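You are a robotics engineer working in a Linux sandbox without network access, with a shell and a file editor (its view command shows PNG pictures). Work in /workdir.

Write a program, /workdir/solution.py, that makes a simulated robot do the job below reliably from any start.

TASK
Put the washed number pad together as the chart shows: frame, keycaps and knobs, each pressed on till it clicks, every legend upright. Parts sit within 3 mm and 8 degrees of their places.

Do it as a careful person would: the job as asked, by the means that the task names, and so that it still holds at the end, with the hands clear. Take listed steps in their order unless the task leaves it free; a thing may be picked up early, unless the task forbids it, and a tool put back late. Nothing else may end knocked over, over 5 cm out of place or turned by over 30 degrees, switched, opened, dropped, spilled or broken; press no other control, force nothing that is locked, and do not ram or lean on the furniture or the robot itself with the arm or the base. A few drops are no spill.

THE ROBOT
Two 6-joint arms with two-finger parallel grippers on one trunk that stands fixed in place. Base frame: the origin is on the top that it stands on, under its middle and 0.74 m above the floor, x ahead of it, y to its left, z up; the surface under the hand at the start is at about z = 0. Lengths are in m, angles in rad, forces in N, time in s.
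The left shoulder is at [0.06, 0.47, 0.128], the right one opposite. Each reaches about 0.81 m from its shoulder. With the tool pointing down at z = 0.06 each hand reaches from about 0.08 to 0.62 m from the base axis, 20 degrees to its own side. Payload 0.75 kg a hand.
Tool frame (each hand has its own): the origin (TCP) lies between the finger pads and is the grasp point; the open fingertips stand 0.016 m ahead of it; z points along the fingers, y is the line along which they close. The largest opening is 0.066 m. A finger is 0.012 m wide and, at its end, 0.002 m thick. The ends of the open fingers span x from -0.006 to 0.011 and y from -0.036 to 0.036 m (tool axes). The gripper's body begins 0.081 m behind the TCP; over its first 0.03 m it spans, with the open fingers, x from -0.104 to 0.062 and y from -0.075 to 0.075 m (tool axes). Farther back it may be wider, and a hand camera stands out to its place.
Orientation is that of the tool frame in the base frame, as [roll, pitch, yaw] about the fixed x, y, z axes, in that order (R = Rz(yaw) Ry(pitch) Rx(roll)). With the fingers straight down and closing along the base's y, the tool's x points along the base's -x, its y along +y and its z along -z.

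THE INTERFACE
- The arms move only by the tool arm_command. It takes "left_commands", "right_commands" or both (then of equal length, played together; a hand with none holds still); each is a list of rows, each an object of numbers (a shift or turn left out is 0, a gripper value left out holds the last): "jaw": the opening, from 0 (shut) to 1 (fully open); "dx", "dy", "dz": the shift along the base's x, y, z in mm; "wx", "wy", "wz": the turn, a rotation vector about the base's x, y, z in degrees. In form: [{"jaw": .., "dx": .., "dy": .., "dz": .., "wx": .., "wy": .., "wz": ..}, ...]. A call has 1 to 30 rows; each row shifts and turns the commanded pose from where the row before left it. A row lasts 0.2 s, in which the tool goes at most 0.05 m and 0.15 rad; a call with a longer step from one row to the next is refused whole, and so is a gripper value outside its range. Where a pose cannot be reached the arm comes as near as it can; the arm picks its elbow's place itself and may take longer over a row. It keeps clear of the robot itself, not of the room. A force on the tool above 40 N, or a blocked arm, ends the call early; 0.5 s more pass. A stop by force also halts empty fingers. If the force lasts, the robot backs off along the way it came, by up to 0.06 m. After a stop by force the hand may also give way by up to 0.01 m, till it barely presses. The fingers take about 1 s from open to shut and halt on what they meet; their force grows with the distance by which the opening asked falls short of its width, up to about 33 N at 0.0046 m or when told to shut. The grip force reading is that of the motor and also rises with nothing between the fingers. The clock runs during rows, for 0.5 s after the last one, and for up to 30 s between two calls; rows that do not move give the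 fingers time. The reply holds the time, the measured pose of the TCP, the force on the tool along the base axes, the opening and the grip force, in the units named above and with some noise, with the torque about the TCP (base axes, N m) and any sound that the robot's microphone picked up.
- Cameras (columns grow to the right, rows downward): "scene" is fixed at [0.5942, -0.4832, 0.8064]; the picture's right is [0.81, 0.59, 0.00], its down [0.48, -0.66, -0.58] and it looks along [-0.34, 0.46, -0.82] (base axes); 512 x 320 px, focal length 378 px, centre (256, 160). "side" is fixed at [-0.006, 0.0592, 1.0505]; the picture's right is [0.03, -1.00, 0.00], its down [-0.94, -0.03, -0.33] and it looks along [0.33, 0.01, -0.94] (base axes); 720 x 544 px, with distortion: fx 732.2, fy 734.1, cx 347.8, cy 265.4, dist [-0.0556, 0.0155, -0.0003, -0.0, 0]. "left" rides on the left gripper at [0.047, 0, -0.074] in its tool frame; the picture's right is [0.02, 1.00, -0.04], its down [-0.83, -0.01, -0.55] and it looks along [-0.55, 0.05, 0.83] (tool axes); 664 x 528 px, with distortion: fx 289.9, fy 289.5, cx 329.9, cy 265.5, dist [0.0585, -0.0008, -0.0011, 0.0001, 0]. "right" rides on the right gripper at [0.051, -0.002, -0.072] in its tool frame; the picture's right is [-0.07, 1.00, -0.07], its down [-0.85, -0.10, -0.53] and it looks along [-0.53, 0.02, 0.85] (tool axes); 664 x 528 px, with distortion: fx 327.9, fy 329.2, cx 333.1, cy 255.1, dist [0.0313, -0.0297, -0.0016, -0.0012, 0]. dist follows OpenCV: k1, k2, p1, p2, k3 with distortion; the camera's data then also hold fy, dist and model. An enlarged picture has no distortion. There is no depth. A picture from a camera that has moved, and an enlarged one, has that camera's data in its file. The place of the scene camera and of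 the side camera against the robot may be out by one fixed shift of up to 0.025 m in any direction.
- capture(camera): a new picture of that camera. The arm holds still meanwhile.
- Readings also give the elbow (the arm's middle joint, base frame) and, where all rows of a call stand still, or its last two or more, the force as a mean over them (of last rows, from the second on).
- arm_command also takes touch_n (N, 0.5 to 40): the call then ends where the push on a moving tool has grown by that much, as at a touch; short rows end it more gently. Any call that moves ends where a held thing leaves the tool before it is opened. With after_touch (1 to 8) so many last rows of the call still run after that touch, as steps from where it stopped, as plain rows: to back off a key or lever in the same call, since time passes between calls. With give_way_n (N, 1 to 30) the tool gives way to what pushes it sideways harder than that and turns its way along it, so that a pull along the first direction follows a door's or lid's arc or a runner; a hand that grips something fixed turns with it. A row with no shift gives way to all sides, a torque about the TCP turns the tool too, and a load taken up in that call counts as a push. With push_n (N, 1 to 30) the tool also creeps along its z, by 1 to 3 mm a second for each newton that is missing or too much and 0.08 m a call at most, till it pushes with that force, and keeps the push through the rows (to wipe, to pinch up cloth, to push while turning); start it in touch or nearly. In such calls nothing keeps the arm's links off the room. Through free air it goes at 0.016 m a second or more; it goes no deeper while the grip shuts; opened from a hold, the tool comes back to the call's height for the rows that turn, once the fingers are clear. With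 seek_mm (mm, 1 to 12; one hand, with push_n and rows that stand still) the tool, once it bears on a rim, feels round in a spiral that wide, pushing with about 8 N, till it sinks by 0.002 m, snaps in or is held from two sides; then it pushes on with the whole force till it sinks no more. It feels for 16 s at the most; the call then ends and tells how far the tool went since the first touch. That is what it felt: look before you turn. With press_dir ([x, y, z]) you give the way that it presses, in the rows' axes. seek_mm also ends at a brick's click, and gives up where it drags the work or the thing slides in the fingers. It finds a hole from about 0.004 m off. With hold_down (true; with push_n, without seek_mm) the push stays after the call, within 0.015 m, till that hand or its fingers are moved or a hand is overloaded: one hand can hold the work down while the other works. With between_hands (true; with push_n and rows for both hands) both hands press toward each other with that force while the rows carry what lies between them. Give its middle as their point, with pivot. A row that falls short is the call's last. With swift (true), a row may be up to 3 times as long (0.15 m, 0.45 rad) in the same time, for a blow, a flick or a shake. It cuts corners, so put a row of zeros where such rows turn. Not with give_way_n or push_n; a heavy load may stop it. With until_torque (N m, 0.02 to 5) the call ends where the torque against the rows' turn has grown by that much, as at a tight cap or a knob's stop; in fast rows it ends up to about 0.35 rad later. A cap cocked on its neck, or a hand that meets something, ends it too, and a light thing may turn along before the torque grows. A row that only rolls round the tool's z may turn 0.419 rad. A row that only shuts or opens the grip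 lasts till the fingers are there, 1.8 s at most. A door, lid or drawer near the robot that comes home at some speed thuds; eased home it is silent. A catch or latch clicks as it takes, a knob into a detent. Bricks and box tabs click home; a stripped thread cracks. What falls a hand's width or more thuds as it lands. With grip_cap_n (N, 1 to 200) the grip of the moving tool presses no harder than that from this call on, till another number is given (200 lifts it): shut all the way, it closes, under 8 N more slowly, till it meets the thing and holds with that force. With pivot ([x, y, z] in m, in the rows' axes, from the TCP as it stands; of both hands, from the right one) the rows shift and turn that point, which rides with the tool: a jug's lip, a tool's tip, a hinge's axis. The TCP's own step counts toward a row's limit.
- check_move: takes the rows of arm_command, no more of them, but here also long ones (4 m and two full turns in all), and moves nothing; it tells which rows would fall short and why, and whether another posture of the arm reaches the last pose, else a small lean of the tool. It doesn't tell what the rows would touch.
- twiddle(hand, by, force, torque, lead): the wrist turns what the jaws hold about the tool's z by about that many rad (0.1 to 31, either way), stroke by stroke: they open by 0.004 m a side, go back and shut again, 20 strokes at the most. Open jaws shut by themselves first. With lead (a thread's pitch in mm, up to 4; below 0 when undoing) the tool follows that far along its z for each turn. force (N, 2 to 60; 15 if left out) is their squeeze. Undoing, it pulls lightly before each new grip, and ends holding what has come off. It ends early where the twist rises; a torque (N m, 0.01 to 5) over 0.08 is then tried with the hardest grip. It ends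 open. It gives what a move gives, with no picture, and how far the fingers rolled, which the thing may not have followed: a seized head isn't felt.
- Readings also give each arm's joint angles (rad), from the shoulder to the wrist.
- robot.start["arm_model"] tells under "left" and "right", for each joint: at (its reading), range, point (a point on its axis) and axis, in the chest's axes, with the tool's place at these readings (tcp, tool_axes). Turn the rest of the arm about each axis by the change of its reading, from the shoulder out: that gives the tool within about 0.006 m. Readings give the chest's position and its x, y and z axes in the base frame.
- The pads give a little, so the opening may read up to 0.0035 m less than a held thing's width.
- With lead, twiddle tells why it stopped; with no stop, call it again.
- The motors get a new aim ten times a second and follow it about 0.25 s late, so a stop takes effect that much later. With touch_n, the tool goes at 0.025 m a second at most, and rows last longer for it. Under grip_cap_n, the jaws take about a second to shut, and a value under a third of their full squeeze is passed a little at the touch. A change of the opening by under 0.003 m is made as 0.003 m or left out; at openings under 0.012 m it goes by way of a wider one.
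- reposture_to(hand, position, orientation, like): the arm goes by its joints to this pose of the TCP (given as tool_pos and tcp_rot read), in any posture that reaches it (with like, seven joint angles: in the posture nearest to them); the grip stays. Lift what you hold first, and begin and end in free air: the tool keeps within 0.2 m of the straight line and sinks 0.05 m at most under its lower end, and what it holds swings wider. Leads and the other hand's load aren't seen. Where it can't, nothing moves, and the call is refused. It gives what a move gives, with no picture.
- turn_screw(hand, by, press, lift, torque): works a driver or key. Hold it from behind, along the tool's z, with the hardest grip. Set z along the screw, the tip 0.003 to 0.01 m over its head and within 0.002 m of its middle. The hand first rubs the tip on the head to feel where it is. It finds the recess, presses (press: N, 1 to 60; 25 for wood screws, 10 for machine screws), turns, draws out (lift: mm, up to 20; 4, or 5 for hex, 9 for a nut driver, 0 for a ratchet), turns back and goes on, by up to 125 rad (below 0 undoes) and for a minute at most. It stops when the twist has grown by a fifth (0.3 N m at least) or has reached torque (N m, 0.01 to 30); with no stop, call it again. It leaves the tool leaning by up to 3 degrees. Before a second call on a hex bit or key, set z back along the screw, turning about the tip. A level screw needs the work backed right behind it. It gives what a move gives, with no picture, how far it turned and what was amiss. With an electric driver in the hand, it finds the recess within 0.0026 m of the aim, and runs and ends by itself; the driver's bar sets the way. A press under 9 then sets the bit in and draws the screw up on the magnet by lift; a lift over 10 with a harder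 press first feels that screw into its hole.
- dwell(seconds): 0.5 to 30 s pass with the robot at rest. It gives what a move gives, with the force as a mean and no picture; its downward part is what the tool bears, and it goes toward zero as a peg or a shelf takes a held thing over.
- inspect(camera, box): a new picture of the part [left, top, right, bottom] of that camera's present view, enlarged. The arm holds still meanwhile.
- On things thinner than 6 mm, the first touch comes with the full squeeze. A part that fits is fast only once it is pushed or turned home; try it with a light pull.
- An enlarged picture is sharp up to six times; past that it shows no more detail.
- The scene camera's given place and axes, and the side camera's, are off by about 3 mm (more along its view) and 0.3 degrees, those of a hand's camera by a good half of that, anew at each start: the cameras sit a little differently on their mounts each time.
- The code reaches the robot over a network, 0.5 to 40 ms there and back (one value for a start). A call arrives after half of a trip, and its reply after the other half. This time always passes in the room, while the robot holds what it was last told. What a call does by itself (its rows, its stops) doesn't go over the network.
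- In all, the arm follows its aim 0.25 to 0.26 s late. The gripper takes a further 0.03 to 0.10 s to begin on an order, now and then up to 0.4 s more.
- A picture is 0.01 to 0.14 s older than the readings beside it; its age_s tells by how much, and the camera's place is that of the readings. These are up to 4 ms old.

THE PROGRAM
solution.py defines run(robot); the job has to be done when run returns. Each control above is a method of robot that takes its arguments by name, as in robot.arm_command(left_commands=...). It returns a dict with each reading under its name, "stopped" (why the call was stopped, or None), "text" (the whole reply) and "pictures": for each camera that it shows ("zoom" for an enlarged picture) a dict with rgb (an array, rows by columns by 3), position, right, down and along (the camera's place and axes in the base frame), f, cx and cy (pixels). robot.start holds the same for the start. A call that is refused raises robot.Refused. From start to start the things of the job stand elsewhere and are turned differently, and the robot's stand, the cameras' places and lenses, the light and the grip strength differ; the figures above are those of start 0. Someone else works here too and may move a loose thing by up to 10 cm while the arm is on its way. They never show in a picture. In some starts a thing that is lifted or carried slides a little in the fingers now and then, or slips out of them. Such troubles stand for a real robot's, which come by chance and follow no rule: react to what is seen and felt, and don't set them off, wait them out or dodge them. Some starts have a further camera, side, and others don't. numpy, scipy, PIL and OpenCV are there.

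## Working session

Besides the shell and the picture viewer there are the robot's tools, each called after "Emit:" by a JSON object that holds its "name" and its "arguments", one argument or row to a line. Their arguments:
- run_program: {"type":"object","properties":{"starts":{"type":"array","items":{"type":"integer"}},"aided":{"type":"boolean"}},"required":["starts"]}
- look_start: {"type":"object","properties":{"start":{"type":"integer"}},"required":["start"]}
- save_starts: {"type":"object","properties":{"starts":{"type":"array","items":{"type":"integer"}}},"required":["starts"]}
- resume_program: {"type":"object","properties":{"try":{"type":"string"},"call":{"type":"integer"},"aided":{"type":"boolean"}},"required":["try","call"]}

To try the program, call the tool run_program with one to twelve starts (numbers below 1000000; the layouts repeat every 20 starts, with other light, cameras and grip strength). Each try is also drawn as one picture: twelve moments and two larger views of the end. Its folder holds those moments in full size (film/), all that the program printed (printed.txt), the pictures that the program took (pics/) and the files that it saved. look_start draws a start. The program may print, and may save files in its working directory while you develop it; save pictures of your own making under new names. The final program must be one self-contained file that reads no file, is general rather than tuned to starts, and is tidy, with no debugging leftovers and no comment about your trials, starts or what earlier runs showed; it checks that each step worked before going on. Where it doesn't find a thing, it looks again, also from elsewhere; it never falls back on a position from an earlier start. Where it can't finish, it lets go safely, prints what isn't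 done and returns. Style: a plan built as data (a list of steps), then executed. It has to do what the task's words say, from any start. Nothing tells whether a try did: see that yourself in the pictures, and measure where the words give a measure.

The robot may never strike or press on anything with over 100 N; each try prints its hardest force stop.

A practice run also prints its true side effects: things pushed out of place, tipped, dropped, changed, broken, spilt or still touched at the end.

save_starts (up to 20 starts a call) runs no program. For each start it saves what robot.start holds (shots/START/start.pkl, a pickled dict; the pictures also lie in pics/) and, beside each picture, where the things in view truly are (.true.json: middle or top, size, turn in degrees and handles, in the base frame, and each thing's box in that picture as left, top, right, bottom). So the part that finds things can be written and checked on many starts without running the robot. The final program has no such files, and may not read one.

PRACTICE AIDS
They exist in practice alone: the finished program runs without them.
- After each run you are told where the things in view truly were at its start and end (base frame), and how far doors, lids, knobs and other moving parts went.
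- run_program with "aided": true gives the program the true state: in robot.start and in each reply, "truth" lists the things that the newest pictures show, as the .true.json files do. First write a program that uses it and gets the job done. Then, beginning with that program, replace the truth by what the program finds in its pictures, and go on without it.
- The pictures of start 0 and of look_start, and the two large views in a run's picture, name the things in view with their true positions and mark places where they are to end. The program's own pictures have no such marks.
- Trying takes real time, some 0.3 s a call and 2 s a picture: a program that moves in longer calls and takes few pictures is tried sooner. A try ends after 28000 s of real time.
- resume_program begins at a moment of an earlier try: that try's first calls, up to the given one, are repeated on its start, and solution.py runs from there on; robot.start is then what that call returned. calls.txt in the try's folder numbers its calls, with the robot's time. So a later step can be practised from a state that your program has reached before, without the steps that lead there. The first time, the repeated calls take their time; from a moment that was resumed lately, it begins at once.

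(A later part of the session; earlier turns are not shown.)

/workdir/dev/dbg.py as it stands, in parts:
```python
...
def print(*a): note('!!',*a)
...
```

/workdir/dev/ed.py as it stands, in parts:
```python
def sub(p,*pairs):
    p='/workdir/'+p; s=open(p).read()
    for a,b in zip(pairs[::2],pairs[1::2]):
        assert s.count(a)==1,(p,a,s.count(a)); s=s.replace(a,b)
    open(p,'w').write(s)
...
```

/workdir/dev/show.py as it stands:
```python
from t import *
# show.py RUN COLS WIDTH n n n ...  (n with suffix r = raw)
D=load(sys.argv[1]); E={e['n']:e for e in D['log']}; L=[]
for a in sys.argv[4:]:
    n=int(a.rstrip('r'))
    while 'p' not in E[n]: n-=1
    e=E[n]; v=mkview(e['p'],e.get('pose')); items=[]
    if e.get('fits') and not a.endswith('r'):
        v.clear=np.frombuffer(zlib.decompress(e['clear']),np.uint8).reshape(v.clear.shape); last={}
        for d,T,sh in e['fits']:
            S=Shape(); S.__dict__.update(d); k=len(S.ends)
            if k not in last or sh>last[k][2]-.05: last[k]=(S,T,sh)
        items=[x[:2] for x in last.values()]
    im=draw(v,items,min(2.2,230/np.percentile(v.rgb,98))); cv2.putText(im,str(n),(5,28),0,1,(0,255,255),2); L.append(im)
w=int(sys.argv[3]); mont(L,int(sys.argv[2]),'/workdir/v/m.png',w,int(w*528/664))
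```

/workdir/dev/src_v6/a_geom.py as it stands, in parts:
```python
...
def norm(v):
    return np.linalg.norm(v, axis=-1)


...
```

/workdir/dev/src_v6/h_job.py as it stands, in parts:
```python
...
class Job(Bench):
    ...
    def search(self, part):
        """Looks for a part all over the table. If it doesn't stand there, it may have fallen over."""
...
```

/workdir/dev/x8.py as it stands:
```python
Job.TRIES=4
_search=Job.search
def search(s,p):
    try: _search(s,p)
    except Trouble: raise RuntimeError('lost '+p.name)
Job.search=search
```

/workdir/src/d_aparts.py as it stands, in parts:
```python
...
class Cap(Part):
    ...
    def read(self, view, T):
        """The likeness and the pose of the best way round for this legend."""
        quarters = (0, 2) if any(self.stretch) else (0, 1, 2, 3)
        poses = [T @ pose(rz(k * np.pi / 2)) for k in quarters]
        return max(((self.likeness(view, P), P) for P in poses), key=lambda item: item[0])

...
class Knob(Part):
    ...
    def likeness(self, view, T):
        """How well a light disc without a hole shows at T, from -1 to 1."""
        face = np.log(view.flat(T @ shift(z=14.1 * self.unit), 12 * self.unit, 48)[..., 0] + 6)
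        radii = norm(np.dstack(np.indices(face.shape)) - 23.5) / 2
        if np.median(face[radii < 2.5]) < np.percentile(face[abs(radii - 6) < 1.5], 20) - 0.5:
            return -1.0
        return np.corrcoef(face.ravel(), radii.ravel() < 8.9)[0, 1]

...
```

```bash
cd /workdir/dev && cat > /tmp/e.py <<'EOF'
from ed import *
sub('src/d_aparts.py','''        radii = norm(np.dstack(np.indices(face.shape)) - 23.5) / 2
        if np.median(face[radii < 2.5]) < np.percentile(face[abs(radii - 6) < 1.5], 20) - 0.5:
''','''        radii, slope = norm(np.dstack(np.indices(face.shape)) - 23.5) / 2, np.hypot(*np.gradient(face))
        if slope[abs(radii - 3.1) < 0.8].mean() > 3 * slope[abs(radii - 6) < 1].mean() + 0.015:
''')
EOF
PYTHONPATH=. python3 /tmp/e.py; cd /workdir; bash mk.sh dev/x8.py
```

```text
(no output)
```

Emit:
{"name": "run_program", "arguments": {
  "starts": [38,39,41,43,45,52,57,44]
}}

```text
start 38: the program ran to its end; ended at 1358 s after 1222 calls; force stops 0; side effects: none; picture: runs/030_start38/film.png
truly, at the start (base frame, m): number pad middle [0.263, -0.015, 0.017], turned -88.0 degrees; top frame middle [0.071, 0.159, 0.002], turned 170.0 degrees; num lock keycap middle [0.333, 0.196, 0.004], turned -4.0 degrees; divide keycap middle [0.204, -0.155, 0.004], turned 125.0 degrees; times keycap middle [0.138, 0.048, 0.004], turned 31.0 degrees; minus keycap middle [0.328, 0.074, 0.004], turned 14.0 degrees; seven keycap middle [0.172, -0.195, 0.004], turned -102.0 degrees; eight keycap middle [0.081, 0.026, 0.004], turned -110.0 degrees; nine keycap middle [0.274, -0.196, 0.004], turned -76.0 degrees; plus keycap middle [0.358, -0.072, 0.004], turned 163.0 degrees; four keycap middle [0.031, -0.231, 0.004], turned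 -168.0 degrees; five keycap middle [0.248, -0.333, 0.004], turned 88.0 degrees; six keycap middle [0.019, 0.277, 0.004], turned 122.0 degrees; one keycap middle [0.332, -0.125, 0.004], turned 126.0 degrees; two keycap middle [0.17, 0.33, 0.004], turned 54.0 degrees; three keycap middle [0.094, -0.16, 0.004], turned 142.0 degrees
truly, at the end (base frame, m): number pad middle [0.258, -0.011, 0.017], turned -86.0 degrees; top frame middle [0.258, -0.011, 0.023], turned -86.0 degrees; num lock keycap middle [0.282, 0.019, 0.031], turned 94.0 degrees; divide keycap middle [0.283, 0.0, 0.031], turned 94.0 degrees; times keycap middle [0.284, -0.018, 0.031], turned 94.0 degrees; minus keycap middle [0.285, -0.037, 0.031], turned 94.0 degrees; seven keycap middle [0.263, 0.018, 0.031], turned 94.0 degrees; eight keycap middle [0.264, -0.001, 0.031], turned 94.0 degrees; nine keycap middle [0.266, -0.019, 0.031], turned 94.0 degrees; plus keycap middle [0.258, -0.039, 0.031], turned 94.0 degrees; four keycap middle [0.245, 0.016, 0.031], turned 94.0 degrees; five keycap middle [0.246, -0.002, 0.031], turned 94.0 degrees; six keycap middle [0.247, -0.021, 0.031], turned 94.0 degrees; one keycap middle [0.226, 0.015, 0.031], turned 94.0 degrees; two keycap middle [0.227, -0.003, 0.031], turned 94.0 degrees; three keycap middle [0.229, -0.022, 0.031], turned 94.0 degrees
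not fast []

start 39: the program ran to its end; ended at 1525 s after 1306 calls; force stops 5, the hardest at 40 N; side effects: none; picture: runs/030_start39/film.png
truly, at the start (base frame, m): number pad middle [0.307, 0.074, 0.011], turned -160.0 degrees; top frame middle [0.342, 0.286, -0.005], turned 18.0 degrees; num lock keycap middle [0.176, -0.185, -0.002], turned -30.0 degrees; divide keycap middle [0.165, -0.075, -0.002], turned -33.0 degrees; times keycap middle [0.251, 0.19, -0.002], turned -77.0 degrees; minus keycap middle [0.18, 0.146, -0.002], turned -3.0 degrees; seven keycap middle [0.043, -0.173, -0.002], turned -19.0 degrees; eight keycap middle [0.237, -0.269, -0.002], turned 127.0 degrees; nine keycap middle [0.101, 0.23, -0.002], turned 51.0 degrees; plus keycap middle [0.425, -0.046, -0.002], turned 100.0 degrees; four keycap middle [0.399, 0.15, -0.002], turned 87.0 degrees; five keycap middle [0.358, -0.096, -0.002], turned -57.0 degrees; six keycap middle [0.095, 0.287, -0.002], turned -119.0 degrees; one keycap middle [0.061, 0.129, -0.002], turned -66.0 degrees; two keycap middle [0.412, -0.237, -0.002], turned -56.0 degrees; three keycap middle [0.195, 0.207, -0.002], turned 23.0 degrees
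truly, at the end (base frame, m): number pad middle [0.307, 0.073, 0.011], turned -160.0 degrees; top frame middle [0.307, 0.073, 0.017], turned -160.0 degrees; num lock keycap middle [0.342, 0.058, 0.026], turned 19.0 degrees; divide keycap middle [0.324, 0.052, 0.026], turned 20.0 degrees; times keycap middle [0.306, 0.045, 0.026], turned 20.0 degrees; minus keycap middle [0.288, 0.039, 0.026], turned 20.0 degrees; seven keycap middle [0.336, 0.076, 0.026], turned 20.0 degrees; eight keycap middle [0.318, 0.07, 0.026], turned 20.0 degrees; nine keycap middle [0.3, 0.063, 0.026], turned 19.0 degrees; plus keycap middle [0.279, 0.066, 0.026], turned 20.0 degrees; four keycap middle [0.33, 0.094, 0.026], turned 20.0 degrees; five keycap middle [0.312, 0.087, 0.026], turned 20.0 degrees; six keycap middle [0.294, 0.081, 0.026], turned 20.0 degrees; one keycap middle [0.323, 0.112, 0.026], turned 20.0 degrees; two keycap middle [0.305, 0.105, 0.026], turned 17.0 degrees; three keycap middle [0.287, 0.099, 0.026], turned 20.0 degrees
not fast []

start 41: the program ran to its end; ended at 1137 s after 1001 calls; force stops 2, the hardest at 40 N; side effects: none; picture: runs/030_start41/film.png
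truly, at the start (base frame, m): number pad middle [0.367, -0.011, 0.015], turned -10.0 degrees; top frame middle [0.406, 0.401, 0.0], turned -14.0 degrees; num lock keycap middle [0.262, 0.049, 0.002], turned -66.0 degrees; divide keycap middle [0.274, -0.056, 0.002], turned 76.0 degrees; times keycap middle [0.318, 0.106, 0.002], turned -96.0 degrees; minus keycap middle [0.456, 0.149, 0.002], turned 149.0 degrees; seven keycap middle [0.212, -0.166, 0.002], turned -136.0 degrees; eight keycap middle [0.247, -0.151, 0.002], turned 178.0 degrees; nine keycap middle [0.198, 0.104, 0.002], turned -135.0 degrees; plus keycap middle [0.328, -0.203, 0.002], turned 13.0 degrees; four keycap middle [0.273, 0.093, 0.002], turned -35.0 degrees; five keycap middle [0.278, -0.206, 0.002], turned -163.0 degrees; six keycap middle [0.212, 0.046, 0.002], turned -37.0 degrees; one keycap middle [0.311, -0.114, 0.002], turned 87.0 degrees; two keycap middle [0.236, 0.333, 0.002], turned 63.0 degrees; three keycap middle [0.139, -0.177, 0.002], turned -66.0 degrees
truly, at the end (base frame, m): number pad middle [0.363, -0.011, 0.015], turned -14.0 degrees; top frame middle [0.363, -0.011, 0.021], turned -14.0 degrees; num lock keycap middle [0.343, 0.02, 0.03], turned 166.0 degrees; divide keycap middle [0.36, 0.015, 0.03], turned 166.0 degrees; times keycap middle [0.378, 0.011, 0.03], turned 167.0 degrees; minus keycap middle [0.456, 0.149, 0.002], turned 149.0 degrees; seven keycap middle [0.338, 0.002, 0.03], turned 167.0 degrees; eight keycap middle [0.356, -0.003, 0.03], turned 167.0 degrees; nine keycap middle [0.374, -0.007, 0.03], turned 165.0 degrees; plus keycap middle [0.328, -0.203, 0.002], turned 13.0 degrees; four keycap middle [0.334, -0.016, 0.03], turned 167.0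 degrees; five keycap middle [0.352, -0.02, 0.03], turned 166.0 degrees; six keycap middle [0.37, -0.025, 0.03], turned 166.0 degrees; one keycap middle [0.33, -0.034, 0.03], turned 166.0 degrees; two keycap middle [0.347, -0.038, 0.03], turned 167.0 degrees; three keycap middle [0.365, -0.043, 0.03], turned 167.0 degrees
not fast ['Del', '-', '+', 'Enter', 'left knob', 'right knob']

start 43: the program ran to its end; ended at 1658 s after 1485 calls; force stops 5, the hardest at 40 N; side effects: none; picture: runs/030_start43/film.png
truly, at the start (base frame, m): number pad middle [0.405, -0.133, 0.016], turned 14.0 degrees; top frame middle [0.387, 0.088, 0.001], turned -97.0 degrees; num lock keycap middle [0.113, -0.334, 0.003], turned -65.0 degrees; divide keycap middle [0.342, 0.179, 0.003], turned 9.0 degrees; times keycap middle [0.35, -0.411, 0.003], turned -54.0 degrees; minus keycap middle [0.281, 0.192, 0.003], turned 115.0 degrees; seven keycap middle [0.262, -0.067, 0.003], turned -176.0 degrees; eight keycap middle [0.131, 0.304, 0.003], turned -143.0 degrees; nine keycap middle [0.399, -0.241, 0.003], turned 75.0 degrees; plus keycap middle [0.481, -0.105, 0.003], turned 113.0 degrees; four keycap middle [0.42, 0.165, 0.003], turned -27.0 degrees; five keycap middle [0.237, -0.167, 0.003], turned -160.0 degrees; six keycap middle [0.178, 0.182, 0.003], turned -41.0 degrees; one keycap middle [0.44, -0.385, 0.003], turned 37.0 degrees; two keycap middle [0.455, -0.429, 0.003], turned -140.0 degrees; three keycap middle [0.462, 0.154, 0.003], turned -94.0 degrees
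truly, at the end (base frame, m): number pad middle [0.396, -0.138, 0.016], turned 14.0 degrees; top frame middle [0.396, -0.138, 0.022], turned 14.0 degrees; num lock keycap middle [0.364, -0.121, 0.03], turned -166.0 degrees; divide keycap middle [0.381, -0.117, 0.03], turned -166.0 degrees; times keycap middle [0.398, -0.112, 0.03], turned -166.0 degrees; minus keycap middle [0.416, -0.108, 0.03], turned -166.0 degrees; seven keycap middle [0.368, -0.138, 0.03], turned -166.0 degrees; eight keycap middle [0.385, -0.134, 0.03], turned -166.0 degrees; nine keycap middle [0.403, -0.13, 0.03], turned -163.0 degrees; plus keycap middle [0.422, -0.134, 0.03], turned -165.0 degrees; four keycap middle [0.373, -0.156, 0.03], turned -165.0 degrees; five keycap middle [0.39, -0.151, 0.03], turned -166.0 degrees; six keycap middle [0.407, -0.147, 0.03], turned -166.0 degrees; one keycap middle [0.377, -0.173, 0.03], turned -166.0 degrees; two keycap middle [0.394, -0.169, 0.03], turned -166.0 degrees; three keycap middle [0.411, -0.164, 0.03], turned -166.0 degrees
not fast []

start 45: the program ran to its end; ended at 1285 s after 1210 calls; force stops 0; side effects: none; picture: runs/030_start45/film.png
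truly, at the start (base frame, m): number pad middle [0.147, -0.285, 0.012], turned 86.0 degrees; top frame middle [0.459, 0.054, -0.003], turned 76.0 degrees; num lock keycap middle [0.362, -0.067, -0.001], turned -22.0 degrees; divide keycap middle [0.383, -0.133, -0.001], turned 146.0 degrees; times keycap middle [0.385, 0.343, -0.001], turned 123.0 degrees; minus keycap middle [0.266, -0.066, -0.001], turned -27.0 degrees; seven keycap middle [0.427, -0.205, -0.001], turned -159.0 degrees; eight keycap middle [0.377, -0.442, -0.001], turned -12.0 degrees; nine keycap middle [0.033, -0.324, -0.001], turned 129.0 degrees; plus keycap middle [0.239, 0.269, -0.001], turned 152.0 degrees; four keycap middle [0.384, -0.227, -0.001], turned -78.0 degrees; five keycap middle [0.297, -0.154, -0.001], turned -78.0 degrees; six keycap middle [0.258, -0.021, -0.001], turned 53.0 degrees; one keycap middle [0.393, -0.393, -0.001], turned 101.0 degrees; two keycap middle [0.222, 0.104, -0.001], turned 39.0 degrees; three keycap middle [0.312, -0.031, -0.001], turned -104.0 degrees
truly, at the end (base frame, m): number pad middle [0.144, -0.294, 0.012], turned 85.0 degrees; top frame middle [0.144, -0.294, 0.018], turned 85.0 degrees; num lock keycap middle [0.117, -0.319, 0.026], turned -95.0 degrees; divide keycap middle [0.119, -0.301, 0.026], turned -95.0 degrees; times keycap middle [0.12, -0.283, 0.026], turned -96.0 degrees; minus keycap middle [0.122, -0.265, 0.026], turned -94.0 degrees; seven keycap middle [0.135, -0.32, 0.026], turned -94.0 degrees; eight keycap middle [0.137, -0.302, 0.026], turned -94.0 degrees; nine keycap middle [0.138, -0.285, 0.026], turned -95.0 degrees; plus keycap middle [0.149, -0.268, 0.026], turned -95.0 degrees; four keycap middle [0.153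, -0.322, 0.026], turned -95.0 degrees; five keycap middle [0.154, -0.304, 0.026], turned -95.0 degrees; six keycap middle [0.156, -0.286, 0.026], turned -95.0 degrees; one keycap middle [0.17, -0.323, 0.026], turned -95.0 degrees; two keycap middle [0.172, -0.306, 0.026], turned -95.0 degrees; three keycap middle [0.174, -0.288, 0.026], turned -95.0 degrees
not fast []

start 52: the program ran to its end; ended at 1412 s after 1245 calls; force stops 2, the hardest at 41 N; side effects: none; picture: runs/030_start52/film.png
truly, at the start (base frame, m): number pad middle [0.146, -0.201, 0.01], turned 104.0 degrees; top frame middle [0.326, 0.166, -0.005], turned 87.0 degrees; num lock keycap middle [0.273, -0.288, -0.003], turned 25.0 degrees; divide keycap middle [0.246, 0.399, -0.003], turned -177.0 degrees; times keycap middle [0.283, -0.041, -0.003], turned 76.0 degrees; minus keycap middle [0.064, 0.119, -0.003], turned 53.0 degrees; seven keycap middle [0.213, 0.098, -0.003], turned -114.0 degrees; eight keycap middle [0.368, 0.062, -0.003], turned 156.0 degrees; nine keycap middle [0.485, 0.308, -0.003], turned 128.0 degrees; plus keycap middle [0.347, -0.056, -0.003], turned -41.0 degrees; four keycap middle [0.355, -0.001, -0.003], turned 137.0 degrees; five keycap middle [0.364, -0.26, -0.003], turned -109.0 degrees; six keycap middle [0.139, 0.09, -0.003], turned 118.0 degrees; one keycap middle [0.284, -0.214, -0.003], turned 81.0 degrees; two keycap middle [0.27, 0.06, -0.003], turned 52.0 degrees; three keycap middle [0.324, 0.093, -0.003], turned 50.0 degrees
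truly, at the end (base frame, m): number pad middle [0.147, -0.203, 0.01], turned 103.0 degrees; top frame middle [0.147, -0.203, 0.016], turned 103.0 degrees; num lock keycap middle [0.129, -0.235, 0.024], turned -77.0 degrees; divide keycap middle [0.125, -0.217, 0.024], turned -77.0 degrees; times keycap middle [0.121, -0.2, 0.024], turned -77.0 degrees; minus keycap middle [0.117, -0.182, 0.024], turned -77.0 degrees; seven keycap middle [0.147, -0.231, 0.024], turned -77.0 degrees; eight keycap middle [0.143, -0.213, 0.024], turned -77.0 degrees; nine keycap middle [0.139, -0.196, 0.024], turned -77.0 degrees; plus keycap middle [0.143, -0.176, 0.024], turned -77.0 degrees; four keycap middle [0.164, -0.227, 0.024], turned -77.0 degrees; five keycap middle [0.16, -0.209, 0.024], turned -77.0 degrees; six keycap middle [0.156, -0.192, 0.024], turned -77.0 degrees; one keycap middle [0.182, -0.223, 0.024], turned -77.0 degrees; two keycap middle [0.178, -0.205, 0.024], turned -77.0 degrees; three keycap middle [0.174, -0.187, 0.024], turned -78.0 degrees
not fast []

start 57: the program ran to its end; ended at 1383 s after 1162 calls; force stops 6, the hardest at 40 N; side effects: none; picture: runs/030_start57/film.png
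truly, at the start (base frame, m): number pad middle [0.355, -0.02, 0.01], turned 83.0 degrees; top frame middle [0.257, 0.216, -0.005], turned -180.0 degrees; num lock keycap middle [0.371, 0.293, -0.003], turned 110.0 degrees; divide keycap middle [0.23, -0.33, -0.003], turned -45.0 degrees; times keycap middle [0.331, -0.12, -0.003], turned 97.0 degrees; minus keycap middle [0.245, -0.009, -0.003], turned 128.0 degrees; seven keycap middle [0.142, -0.024, -0.003], turned -127.0 degrees; eight keycap middle [0.257, -0.424, -0.003], turned 53.0 degrees; nine keycap middle [0.086, -0.07, -0.003], turned -42.0 degrees; plus keycap middle [0.358, -0.169, -0.003], turned -15.0 degrees; four keycap middle [0.176, 0.003, -0.003], turned 30.0 degrees; five keycap middle [0.141, -0.3, -0.003], turned -126.0 degrees; six keycap middle [0.386, 0.186, -0.003], turned -166.0 degrees; one keycap middle [0.142, 0.212, -0.003], turned -41.0 degrees; two keycap middle [0.365, -0.33, -0.003], turned -16.0 degrees; three keycap middle [0.392, 0.366, -0.003], turned 66.0 degrees
truly, at the end (base frame, m): number pad middle [0.352, -0.021, 0.01], turned 86.0 degrees; top frame middle [0.352, -0.021, 0.016], turned 86.0 degrees; num lock keycap middle [0.326, -0.046, 0.024], turned -94.0 degrees; divide keycap middle [0.327, -0.028, 0.024], turned -94.0 degrees; times keycap middle [0.328, -0.01, 0.024], turned -94.0 degrees; minus keycap middle [0.33, 0.008, 0.024], turned -94.0 degrees; seven keycap middle [0.343, -0.047, 0.024], turned -94.0 degrees; eight keycap middle [0.345, -0.029, 0.024], turned -94.0 degrees; nine keycap middle [0.346, -0.012, 0.024], turned -93.0 degrees; plus keycap middle [0.356, 0.006, 0.024], turned -94.0 degrees; four keycap middle [0.361, -0.049, 0.024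], turned -94.0 degrees; five keycap middle [0.363, -0.031, 0.024], turned -94.0 degrees; six keycap middle [0.364, -0.013, 0.024], turned -94.0 degrees; one keycap middle [0.379, -0.05, 0.024], turned -94.0 degrees; two keycap middle [0.381, -0.032, 0.024], turned -94.0 degrees; three keycap middle [0.382, -0.014, 0.024], turned -95.0 degrees
not fast []

start 44: the program ran to its end; ended at 1523 s after 1512 calls; force stops 5, the hardest at 40 N; side effects: none; picture: runs/030_start44/film.png
truly, at the start (base frame, m): number pad middle [0.198, -0.027, 0.014], turned 105.0 degrees; top frame middle [0.289, 0.126, 0.0], turned -79.0 degrees; num lock keycap middle [0.152, -0.139, 0.002], turned -42.0 degrees; divide keycap middle [0.369, 0.022, 0.002], turned -162.0 degrees; times keycap middle [0.213, 0.346, 0.002], turned 71.0 degrees; minus keycap middle [0.239, 0.295, 0.002], turned -11.0 degrees; seven keycap middle [0.204, -0.318, 0.002], turned -177.0 degrees; eight keycap middle [0.223, -0.263, 0.002], turned -175.0 degrees; nine keycap middle [0.367, -0.111, 0.002], turned -131.0 degrees; plus keycap middle [0.206, -0.405, 0.002], turned 90.0 degrees; four keycap middle [0.303, -0.109, 0.002], turned 173.0 degrees; five keycap middle [0.386, -0.311, 0.002], turned -9.0 degrees; six keycap middle [0.334, -0.129, 0.002], turned 85.0 degrees; one keycap middle [0.094, -0.248, 0.002], turned -166.0 degrees; two keycap middle [0.178, 0.23, 0.002], turned 43.0 degrees; three keycap middle [0.319, 0.038, 0.002], turned 89.0 degrees
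truly, at the end (base frame, m): number pad middle [0.201, -0.027, 0.014], turned 105.0 degrees; top frame middle [0.201, -0.027, 0.02], turned 105.0 degrees; num lock keycap middle [0.185, -0.059, 0.028], turned -74.0 degrees; divide keycap middle [0.18, -0.042, 0.028], turned -75.0 degrees; times keycap middle [0.175, -0.025, 0.028], turned -75.0 degrees; minus keycap middle [0.171, -0.008, 0.028], turned -76.0 degrees; seven keycap middle [0.202, -0.054, 0.028], turned -74.0 degrees; eight keycap middle [0.197, -0.037, 0.028], turned -74.0 degrees; nine keycap middle [0.192, -0.02, 0.028], turned -75.0 degrees; plus keycap middle [0.196, -0.001, 0.028], turned -74.0 degrees; four keycap middle [0.219, -0.05, 0.028], turned -74.0 degrees; five keycap middle [0.214, -0.033, 0.028], turned -74.0 degrees; six keycap middle [0.209, -0.016, 0.028], turned -75.0 degrees; one keycap middle [0.236, -0.045, 0.028], turned -75.0 degrees; two keycap middle [0.231, -0.028, 0.028], turned -75.0 degrees; three keycap middle [0.226, -0.011, 0.028], turned -75.0 degrees
not fast []
```

```bash
cd /workdir/dev; for r in ../runs/030_*; do echo "== $r"; grep -n '!!\|pop\|left the tool\|thud\|stock missing\|Error\|real ' $r/notes.txt | cut -c1-150; done
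```

```text
== ../runs/030_start38
2:[115] stock missing [] s 0.99 unknown [459.9 -618.7] [20.3 556.6] [79.4 600.3] [112.0 548.0] [129.9 -615.1] [133.5 -590.5] [149.5 590.0] [198.3 609.
95:[248] !! x isn't where it was
96:[313] stock missing [] s 0.99 unknown [459.6 -618.6] [20.3 559.8] [70.0 598.9] [114.0 555.0] [147.5 588.0] [188.1 607.1] [254.5 594.3] [326.9 598.5
736:[1222] !! The number pad is together.
737:[1222] real 1645.66 cpu 204.07
== ../runs/030_start39
2:[115] stock missing [] s 1.01 unknown [269.2 15.9] [331.2 13.5] [74.8 371.0] [79.3 615.0] [246.4 79.9]
211:[430] !! 9 isn't where it was
212:[492] stock missing [] s 1.01 unknown [79.6 372.3] [70.0 604.0] [297.2 -0.8]
844:[1306] !! The number pad is together.
845:[1306] real 2031.20 cpu 248.85
== ../runs/030_start41
3:[115] stock missing [] s 0.98 unknown [438.4 349.3] [566.9 485.3] [18.6 -551.0] [44.3 -567.0] [123.8 601.8] [122.0 579.2] [130.0 -587.0] [320.5 -54.
467:[726] !! Del isn't where it was
468:[790] stock missing [] s 0.98 unknown [322.7 -24.7] [433.9 -7.5] [450.4 447.6] [82.2 589.5] [118.0 604.1] [130.0 -585.0]
533:[877] !! Del isn't on its seat
534:[941] stock missing ['Del'] s 0.98 unknown [432.0 -10.8] [447.6 446.8] [563.1 513.5] [18.2 -544.7] [82.3 587.5] [118.0 605.3] [131.3 -582.0]
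571:[1001] !! Not done: Del, -, +, Enter, left knob, right knob
609:    except Trouble: raise RuntimeError('lost '+p.name)
611:RuntimeError: lost Del
613:[1001] !! 
629:    except Trouble: raise RuntimeError('lost '+p.name)
631:RuntimeError: lost Del
633:[1001] real 1411.86 cpu 169.99
== ../runs/030_start43
2:[115] stock missing [] s 0.95 unknown [25.7 565.2] [117.2 553.2] [166.5 -539.4] [174.6 581.2] [286.0 582.4] [394.3 584.1] [462.2 -118.0] [608.2 549.
998:[1485] !! The number pad is together.
999:[1485] real 2100.44 cpu 239.69
== ../runs/030_start44
3:[119] stock missing [] s 0.93 unknown [272.4 -24.2] [22.4 596.9] [15.6 -614.2] [53.7 -589.7] [38.9 615.6] [130.0 596.0] [402.0 584.0]
289:[551] !! 6 isn't where it was
290:[616] stock missing [] s 0.93 unknown [271.7 -23.1] [14.5 597.6] [17.4 -610.5] [64.8 -584.0] [129.3 597.8] [274.4 -40.5] [347.1 612.3] [462.1 613.
885:[1512] !! The number pad is together.
886:[1512] real 2037.18 cpu 230.96
== ../runs/030_start45
2:[115] stock missing [] s 0.94 unknown [26.0 -574.0] [55.0 -586.9] [52.6 366.7] [90.4 606.3] [211.9 547.4] [274.3 576.5] [309.7 602.0] [315.1 572.4] 
759:[1210] !! The number pad is together.
760:[1210] real 1595.51 cpu 196.74
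== ../runs/030_start52
3:[116] stock missing [] s 0.95 unknown [361.5 0.9] [679.2 250.1] [681.7 196.2] [60.6 369.8] [5.5 -362.9] [17.2 584.1] [110.0 588.0]
488:[824] !! - isn't where it was
489:[887] stock missing [] s 0.95 unknown [671.1 246.6] [48.8 368.0] [22.6 573.0] [47.1 588.5] [118.0 368.3] [676.2 185.4]
495:[905] !! - isn't in the hand as it should be
735:[1245] !! The number pad is together.
736:[1245] real 1690.51 cpu 215.56
== ../runs/030_start57
2:[115] stock missing [] s 0.95 unknown [-4.2 376.5] [16.5 578.7] [34.8 -558.6] [53.0 -582.5] [106.4 369.9] [252.0 613.4] [385.0 571.5] [426.8 -34.8]
817:[1162] !! The number pad is together.
818:[1162] real 1809.04 cpu 214.69
```

```bash
cd /workdir/dev && sed -n 463,572p ../runs/030_start41/notes.txt | cut -c1-150
```

```text
[718] ===== Del t 107.52
[718] choose right at [325.6 -364.2 -5.2] pt [0.0 0.0 4.0] lean 0 cost 0.00 1.52 None
[723]    see False [0.0 0.0 0.0 0.0 0.0 0.0] share 0.04
[726]    see False [0.0 0.0 0.0 0.0 0.0 0.0] share 0.35
[726] !! Del isn't where it was
[790] stock missing [] s 0.98 unknown [322.7 -24.7] [433.9 -7.5] [450.4 447.6] [82.2 589.5] [118.0 604.1] [130.0 -585.0]
[790] choose right at [286.3 -410.7 -5.2] pt [0.0 0.0 4.0] lean 0 cost 0.00 1.52 None
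[793]    see True [0.5 2.2 -0.6 -0.1 0.2 -0.3] share 1.00
[799]     settle [0.2 0.5 -0.8] -> [0.8 0.4 0.4] [0.2 -0.6 0.0] 4
[800]     gap 0.00 15.60
[801]    see True [-1.5 0.2 0.7 0.1 0.2 1.2] share 0.96
[801]    held [0.1 -0.8 2.8] roll -5.38
[806]    see True [-0.0 0.0 0.0 0.2 0.3 -0.3] share 0.96
[806]    held [0.1 -0.8 2.7] roll -5.06
[807]    pad True [-2.0 -0.1 0.2 -0.0 -0.5 0.1] share 0.90
[808]     settle [-0.6 -0.1 -0.7] -> [-0.6 -0.1 -0.7] [-0.2 -0.0 0.4] 0
[809]    see True [-0.1 -0.0 -0.0 0.1 0.4 -0.2] share 0.96
[809]    held [0.2 -0.8 2.8] roll -4.63
[810]    pad True [-0.1 0.2 0.7 -0.0 -0.0 0.0] share 0.90
[811]     settle [-0.5 0.0 -6.3] -> [-0.1 0.1 0.2] [0.1 -0.8 0.7] 1
[813]     bear 4 [0.2 -0.3 0.6] F [-14.1 -0.4 6.6]
[814]     bear 9 [0.1 -0.3 0.6] F [1.5 0.7 14.6]
[815]     bear 14 [0.1 -0.3 0.6] F [2.1 -0.5 19.0]
[816]     bear 19 [0.0 -0.4 0.6] F [-0.0 -0.4 23.1]
[817]     bear 24 [-0.1 -0.3 0.4] F [10.1 -1.6 27.7]
[818]     bear 29 [-0.2 -0.6 0.0] F [15.3 -0.9 35.6]
[819]     pressed [-0.2 -0.4 1.9] F [-3.9 -1.7 0.6] drift [0.1 0.1 -0.0 -0.2 0.0 0.3]
[824]    see True [-0.0 -0.0 -0.1 0.1 0.3 -0.1] share 0.96
[824]    held [0.2 -0.7 2.8] roll -4.36
[825]    pad True [-0.3 -0.5 -0.6 -0.1 0.0 -0.4] share 0.90
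[826]     settle [-0.3 -0.8 -1.9] -> [-0.3 -0.8 -1.9] [-0.0 0.2 0.4] 0
[827]    see True [-0.1 0.1 0.1 -0.1 0.3 -0.2] share 0.98
[827]    held [0.3 -0.8 2.7] roll -4.02
[828]    pad True [-0.0 0.2 0.9 0.1 -0.0 -0.0] share 0.93
[829]     settle [-0.2 -0.7 -7.6] -> [0.1 -0.3 -0.8] [0.6 -0.5 0.6] 1
[831]     bear 4 [0.5 -0.2 0.6] F [11.3 0.3 16.5]
[832]     bear 9 [0.6 -0.2 0.7] F [-2.7 0.8 14.8]
[833]     bear 14 [0.5 -0.2 0.7] F [-3.2 0.5 18.6]
[834]     bear 19 [0.3 -0.2 0.6] F [16.8 -0.0 29.1]
[835]     bear 24 [0.3 -0.2 0.6] F [-0.4 -1.2 25.4]
[836]     bear 29 [0.2 -0.3 0.3] F [2.3 -1.1 30.8]
[837]     pressed [0.4 -0.1 0.4] F [-8.8 -1.0 -2.3] drift [-0.1 0.2 0.1 0.1 -0.1 -0.1]
[842]    see True [-0.0 -0.0 -0.1 0.1 0.2 -0.1] share 0.98
[842]    held [0.3 -0.8 2.8] roll -3.79
[843]    pad True [0.0 -0.1 -0.8 -0.1 0.0 0.1] share 0.91
[844]     settle [1.7 -0.3 -0.0] -> [1.7 -0.3 -0.0] [0.0 0.0 0.1] 0
[845]    see True [-0.0 -0.0 -0.0 -0.0 0.2 -0.1] share 0.98
[845]    held [0.3 -0.8 2.8] roll -3.64
[846]    pad True [0.3 0.2 0.3 0.1 -0.0 -0.0] share 0.86
[847]     settle [2.1 -0.3 -6.1] -> [-0.1 -0.4 0.6] [0.7 -0.5 0.2] 1
[849]     bear 4 [0.2 -0.2 1.1] F [-7.5 -0.7 8.3]
[850]     bear 9 [0.1 -0.2 1.0] F [-3.2 -0.8 12.3]
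[851]     bear 14 [-0.0 -0.2 1.0] F [10.6 -1.5 22.6]
[852]     bear 19 [0.0 -0.2 1.0] F [-2.8 -0.5 20.2]
[853]     bear 24 [-0.0 -0.1 1.0] F [-5.8 -1.3 27.5]
[854]     bear 29 [-0.1 -0.2 1.0] F [11.2 -1.3 35.4]
[855]     pressed [0.1 -0.2 1.2] F [-8.8 -1.1 -2.3] drift [0.2 0.1 0.1 0.0 -0.1 0.2]
[857]     settle [0.0 0.0 2.9] -> [0.3 0.0 -0.1] [0.1 -0.1 -0.0] 2
[858]    see True [-0.0 0.0 0.1 0.1 0.1 -0.1] share 0.98
[858]    held [0.3 -0.8 2.8] roll -3.50
[859]    pad True [-0.4 0.1 -0.1 0.0 0.1 -0.0] share 0.91
[859]   on_seat True [0.4 -0.1 8.2 0.1 0.2 -0.1]
[860]     gap 19.10 19.60
[865]    pad True [-0.8 -0.5 -0.9 -0.1 0.1 -0.9] share 0.87
[866]    see False [0.0 0.0 0.0 0.0 0.0 0.0] share 0.30
[869]    pad True [2.5 -1.4 -1.8 0.1 0.1 -0.2] share 0.89
[872]    pad True [-2.0 0.8 2.6 -0.2 -0.0 0.1] share 0.82
[873]    see False [0.0 0.0 0.0 0.0 0.0 0.0] share 0.32
[876]    pad True [0.4 1.2 -0.1 0.1 -0.2 0.2] share 0.89
[877]    see False [0.0 0.0 0.0 0.0 0.0 0.0] share 0.35
[877] !! Del isn't on its seat
[941] stock missing ['Del'] s 0.98 unknown [432.0 -10.8] [447.6 446.8] [563.1 513.5] [18.2 -544.7] [82.3 587.5] [118.0 605.3] [131.3 -582.0]
[944]     find 0.32 [-13.5 10.6 -0.0 -0.0 -0.0 -13.8] h 17.46
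[944]     find 0.04 [8.8 -8.5 -0.0 0.0 0.0 -13.8] h 17.46
[944]     find 0.32 [-13.5 10.6 -0.0 -0.0 -0.0 -13.8] h 17.46
[944]     find 0.03 [-13.6 10.0 0.0 -0.0 -0.0 -40.6] h 11.74
[949]     find -0.11 [-13.2 -4.4 0.0 -0.0 -0.0 67.4] h 17.46
[949]     find 0.02 [4.5 10.9 -0.0 -0.0 -0.0 -81.4] h 17.46
[949]     find 0.02 [-4.5 -10.9 -0.0 0.0 -0.0 98.6] h 17.46
[949]     find -0.12 [-10.9 -7.9 -0.0 0.0 0.0 -25.9] h 11.74
[959]     find 0.01 [-15.1 5.9 0.0 -0.0 -0.0 -63.1] h 17.46
[959]     find 0.03 [14.9 -6.4 0.0 -0.0 0.0 90.9] h 17.46
[959]     find 0.01 [-15.1 5.9 0.0 -0.0 -0.0 -63.1] h 17.46
[959]     find -0.07 [-12.0 9.1 -0.0 -0.0 -0.0 32.9] h 11.74
[965]     find -0.04 [-17.1 6.6 -0.0 0.0 0.0 -35.8] h 17.46
[965]     find -0.05 [15.9 -6.4 -0.0 -0.0 -0.0 47.3] h 17.46
[965]     find -0.04 [-17.1 6.6 -0.0 0.0 0.0 -35.8] h 17.46
[965]     find 0.00 [-17.9 8.5 -0.0 -0.0 -0.0 39.5] h 11.74
[969]     find 0.38 [-15.0 -3.4 0.0 0.0 0.0 87.7] h 17.46
[969]     find 0.49 [17.4 3.2 -0.0 -0.1 -0.1 -89.8] h 17.46
[969]     find 0.49 [-17.4 -3.2 -0.0 0.1 -0.1 90.2] h 17.46
[969]     find 0.04 [5.9 -8.4 0.0 0.0 0.0 42.6] h 11.74
[973]     find -0.02 [-7.0 -21.5 -0.0 0.0 -0.0 87.3] h 17.46
[973]     find 0.03 [7.4 21.6 0.0 -0.0 -0.0 -86.0] h 17.46
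[973]     find 0.03 [-7.4 -21.6 0.0 0.0 -0.0 94.0] h 17.46
[973]     find 0.01 [-5.0 -19.5 0.0 -0.0 -0.0 13.8] h 11.74
[973] examine 17.46 False
[974]    check_move None ["left hand would fall short: row 6, 7, 9, 10 (row 6: the arm would meet the robot's body; short by 0.007 m and 0.07 rad; ano
[975]    check_move None ["left hand would fall short: row 6, 7, 9 (row 6: the arm would meet the robot's body; short by 0.015 m and 0.07 rad; another
[976] take left -0.57 1.40
[977]    check_move None ["left hand would fall short: row 6, 7 (row 6: the arm would meet the robot's body; short by 0.007 m and 0.07 rad; no clear p
[978]    check_move None ["left hand would fall short: row 6, 7 (row 6: the arm would meet the robot's body; short by 0.015 m and 0.07 rad; no clear p
[982]     find 0.35 [2.1 5.9 -0.0 0.0 0.0 0.1] h 17.46
[982]    see True [2.1 5.9 -0.0 0.0 0.0 0.1] share 0.48
[983]    check_move None ["left hand would fall short: row 2, 3, 4 (row 2: the arm would meet the robot's body; short by 0.007 m and 0.0 rad; no clear
[991]     settle [0.4 0.5 -1.4] -> [-0.5 0.6 0.6] [0.8 -0.3 0.2] 4
[993]     gap 0.00 0.00
[996]    check_move None ["left hand would fall short: row 3, 4 (row 3: the arm would meet the robot's body; short by 0.006 m and 0.0 rad; no clear po
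[1001] !! Not done: Del, -, +, Enter, left knob, right knob
[1001] Traceback (most recent call last):
```

```bash
cd /workdir/dev && python3 show.py 030_start41 3 440 809r 810r 858r 859r 865r 866r 873r 877r 969r; cp ../v/m.png ../v/m1.png; cd ..; python3 - <<'EOF'
import cv2
im=cv2.imread('runs/030_start41/film.png'); print(im.shape)
EOF
ls runs/030_start41/film
```

```text
(1000, 1280, 3)
00_0s.png
01_39s.png
02_80s.png
03_136s.png
04_190s.png
05_275s.png
06_380s.png
07_523s.png
08_722s.png
09_846s.png
10_989s.png
11_1137s.png
```

View /workdir/v/m.png

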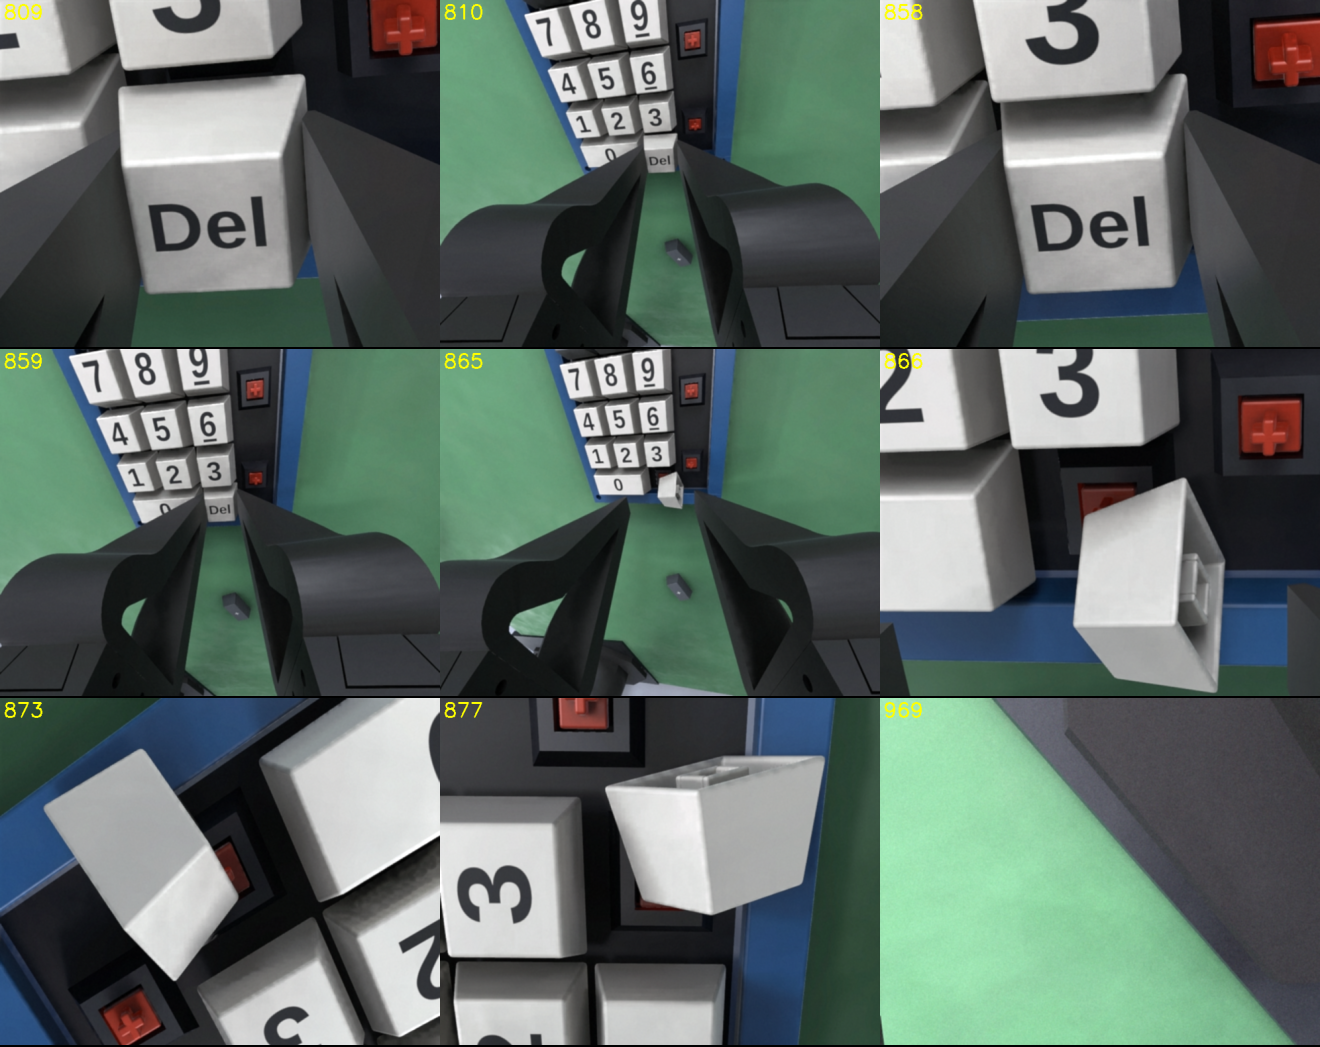

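```bash
cd /workdir/dev && cat s7.py; cat > s8.py <<'EOF'
import sys,glob,re,numpy as np
rows=[]
for g in sys.argv[1:]:
  for r in sorted(glob.glob('/workdir/runs/'+g)):
    for sec in open(r+'/notes.txt').read().split('===== ')[1:]:
        name=sec.split(' t ')[0]
        if name in('frame','check') or 'knob' in name: continue
        held=None; f=None; snap=False; zs=[]; lean=0
        for l in sec.split('\n'):
            m=re.search(r'lean (-?\d+)',l)
            if m: lean=int(m[1])
            m=re.search(r'held \[(.*)\] roll (\S+)',l)
            if m: held=list(map(float,m[1].split()))+[float(m[2])]
            if 'snap' in l: snap=True
            m=re.search(r'bear (\d+) \[(.*?)\]',l)
            if m: f=int(m[1]); zs.append(float(m[2].split()[2]))
            if 'pressed' in l:
                if f!=2 and held: rows.append((r.split('/')[-1],name,held[2],held[3],f or 0,snap,lean,zs[-1] if zs else 0))
                f=None; snap=False; zs=[]
for rolled in (0,1):
    for lo,hi in ((0,3),(3,3.4),(3.4,3.8),(3.8,4.2),(4.2,4.6),(4.6,5),(5,5.6),(5.6,7),(7,15)):
        R=[x for x in rows if (abs(x[3])>2.5)==rolled and lo<=x[2]<hi]
        if R: print('rolled' if rolled else 'free  ',lo,hi,len(R),'noclick',sum(not x[5] for x in R),'force %.0f'%np.mean([x[4] for x in R if x[5]] or [0]),[(x[0][4:],x[1],x[4],x[6],x[7]) for x in R if not x[5]][:7])
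EOF
python3 s8.py '025*' '030*'
```

```text
import sys,re,glob,pickle,numpy as np
vec=lambda l:np.array(re.findall(r'\[([-0-9. ]+)\]',l)[1].split(),float)
num=lambda l:int(l[1:l.index(']')])
R=[]
for run in [r for a in sys.argv[1:] for r in sorted(glob.glob(f'/workdir/runs/{a}'))]:
    for t in open(f'{run}/notes.txt').read().split('=====')[1:]:
        name=t.split(' t ')[0].strip()
        if name in('check','frame') or 'knob' in name or 'heard: snap' not in t: continue
        L=t.split('choose')[-1].split('\n'); i=[k for k,l in enumerate(L) if 'heard: snap' in l]
        if not i: continue
        i=i[0]; H=[l for l in L[:i] if '  held' in l]; g=max(k for k,l in enumerate(L[:i]) if 'gap 0.00' in l); H=[l for l in L[g:i] if '  held' in l]
        f=[int(l.split()[2]) for l in L[i+1:i+2] if 'bear' in l]
        o=[k for k,l in enumerate(L) if k>i and ' gap ' in l]; p=[l for l in L[o[0]:] if ' pad ' in l] if o else []
        R.append((run[-7:],name,vec(H[0])[2],abs(float(H[0].split()[-1])),abs(float(H[-1].split()[-1])),sum('pressed' in l for l in L[:i]),f[0] if f else 0,num(p[0])-num(L[o[0]]) if p else -1))
for rolled in (0,1):
    for lo,hi in ((0,3.7),(3.7,4.3),(4.3,5),(5,9)):
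        S=[r for r in R if (r[3]>2.5)==rolled and lo<=r[2]<hi]
        if S: print('roll',rolled,lo,hi,'n',len(S),'fails',[r[5] for r in S if r[5]],'force %.0f'%np.mean([r[6] for r in S]),'roll end %.1f'%np.mean([r[4] for r in S]),'calls',np.bincount([max(r[7],0) for r in S]))
print([(r[0][-2:],r[1],r[5]) for r in R if r[5]])
free   0 3 5 noclick 0 force 11 []
free   3 3.4 11 noclick 0 force 13 []
free   3.4 3.8 24 noclick 2 force 11 [('start22', '1', 9, 0, 1.4), ('start38', 'x', 9, 0, 1.6)]
free   3.8 4.2 27 noclick 3 force 12 [('start43', 'x', 24, 0, 0.2), ('start44', 'Del', 24, 0, 0.7), ('start44', 'Del', 29, 0, 1.2)]
free   4.2 4.6 25 noclick 1 force 15 [('start44', 'Del', 29, 0, 0.2)]
free   4.6 5 18 noclick 2 force 14 [('start20', '7', 9, 10, 2.0), ('start20', '7', 9, 10, 1.8)]
free   5 5.6 8 noclick 0 force 15 []
free   5.6 7 9 noclick 3 force 14 [('start39', 'Enter', 29, 0, 0.2), ('start39', 'Enter', 29, 0, -0.0), ('start43', '-', 24, 0, -1.3)]
free   7 15 5 noclick 1 force 13 [('start44', '-', 9, 0, 1.8)]
rolled 0 3 21 noclick 14 force 12 [('start22', '8', 24, 0, 0.7), ('start41', 'Del', 29, 0, 0.0), ('start41', 'Del', 29, 0, 0.3), ('start41', 'Del', 29, 0, 1.0), ('start43', '9', 29, 0, 0.2), ('start43', '9', 29, 0, -0.3), ('start44', '+', 9, 0, 2.1)]
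rolled 3 3.4 27 noclick 12 force 21 [('start39', '+', 29, 0, -0.5), ('start39', '+', 19, 0, -0.2), ('start39', '+', 24, 0, -0.3), ('start41', '9', 29, 0, -0.1), ('start41', '9', 29, 0, -0.2), ('start41', '9', 29, 0, 0.3), ('start43', '9', 29, 0, -0.3)]
rolled 3.4 3.8 29 noclick 9 force 15 [('start22', '8', 24, 0, 0.8), ('start22', '8', 24, 0, 0.6), ('start22', 'Enter', 29, 0, 0.8), ('start39', 'Enter', 9, 0, 2.4), ('start43', 'Enter', 29, 0, 1.0), ('start44', '+', 29, 0, -1.4), ('start57', 'Del', 9, 0, 1.8)]
rolled 3.8 4.2 29 noclick 3 force 18 [('start44', 'Enter', 24, 0, 0.9), ('start44', 'Enter', 9, 0, 1.9), ('start57', 'Enter', 24, -10, -0.6)]
rolled 4.2 4.6 31 noclick 6 force 16 [('start22', '+', 29, 18, 0.7), ('start35', 'Enter', 19, 0, 0.4), ('start39', '8', 19, 10, 0.9), ('start44', '+', 9, 0, 1.5), ('start57', 'Enter', 19, -10, 0.7), ('start57', 'Enter', 29, -10, 0.0)]
rolled 4.6 5 22 noclick 4 force 15 [('start26', '9', 9, 0, 2.0), ('start39', '2', 29, -18, 0.6), ('start39', '2', 19, -18, 0.4), ('start41', '2', 19, -10, 0.5)]
rolled 5 5.6 18 noclick 4 force 14 [('start20', '2', 9, 10, 2.1), ('start39', '2', 24, -18, 0.1), ('start39', '2', 9, -18, 2.5), ('start39', '2', 29, -18, 0.7)]
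rolled 5.6 7 19 noclick 11 force 15 [('start22', '3', 29, 0, 0.4), ('start22', '3', 29, 0, -0.1), ('start22', '3', 29, 0, -0.0), ('start43', 'Del', 29, 0, -0.0), ('start43', 'Del', 9, 0, 2.1), ('start43', 'Del', 9, 0, 1.8), ('start43', 'Del', 9, 0, 1.9)]
rolled 7 15 3 noclick 0 force 16 []
```

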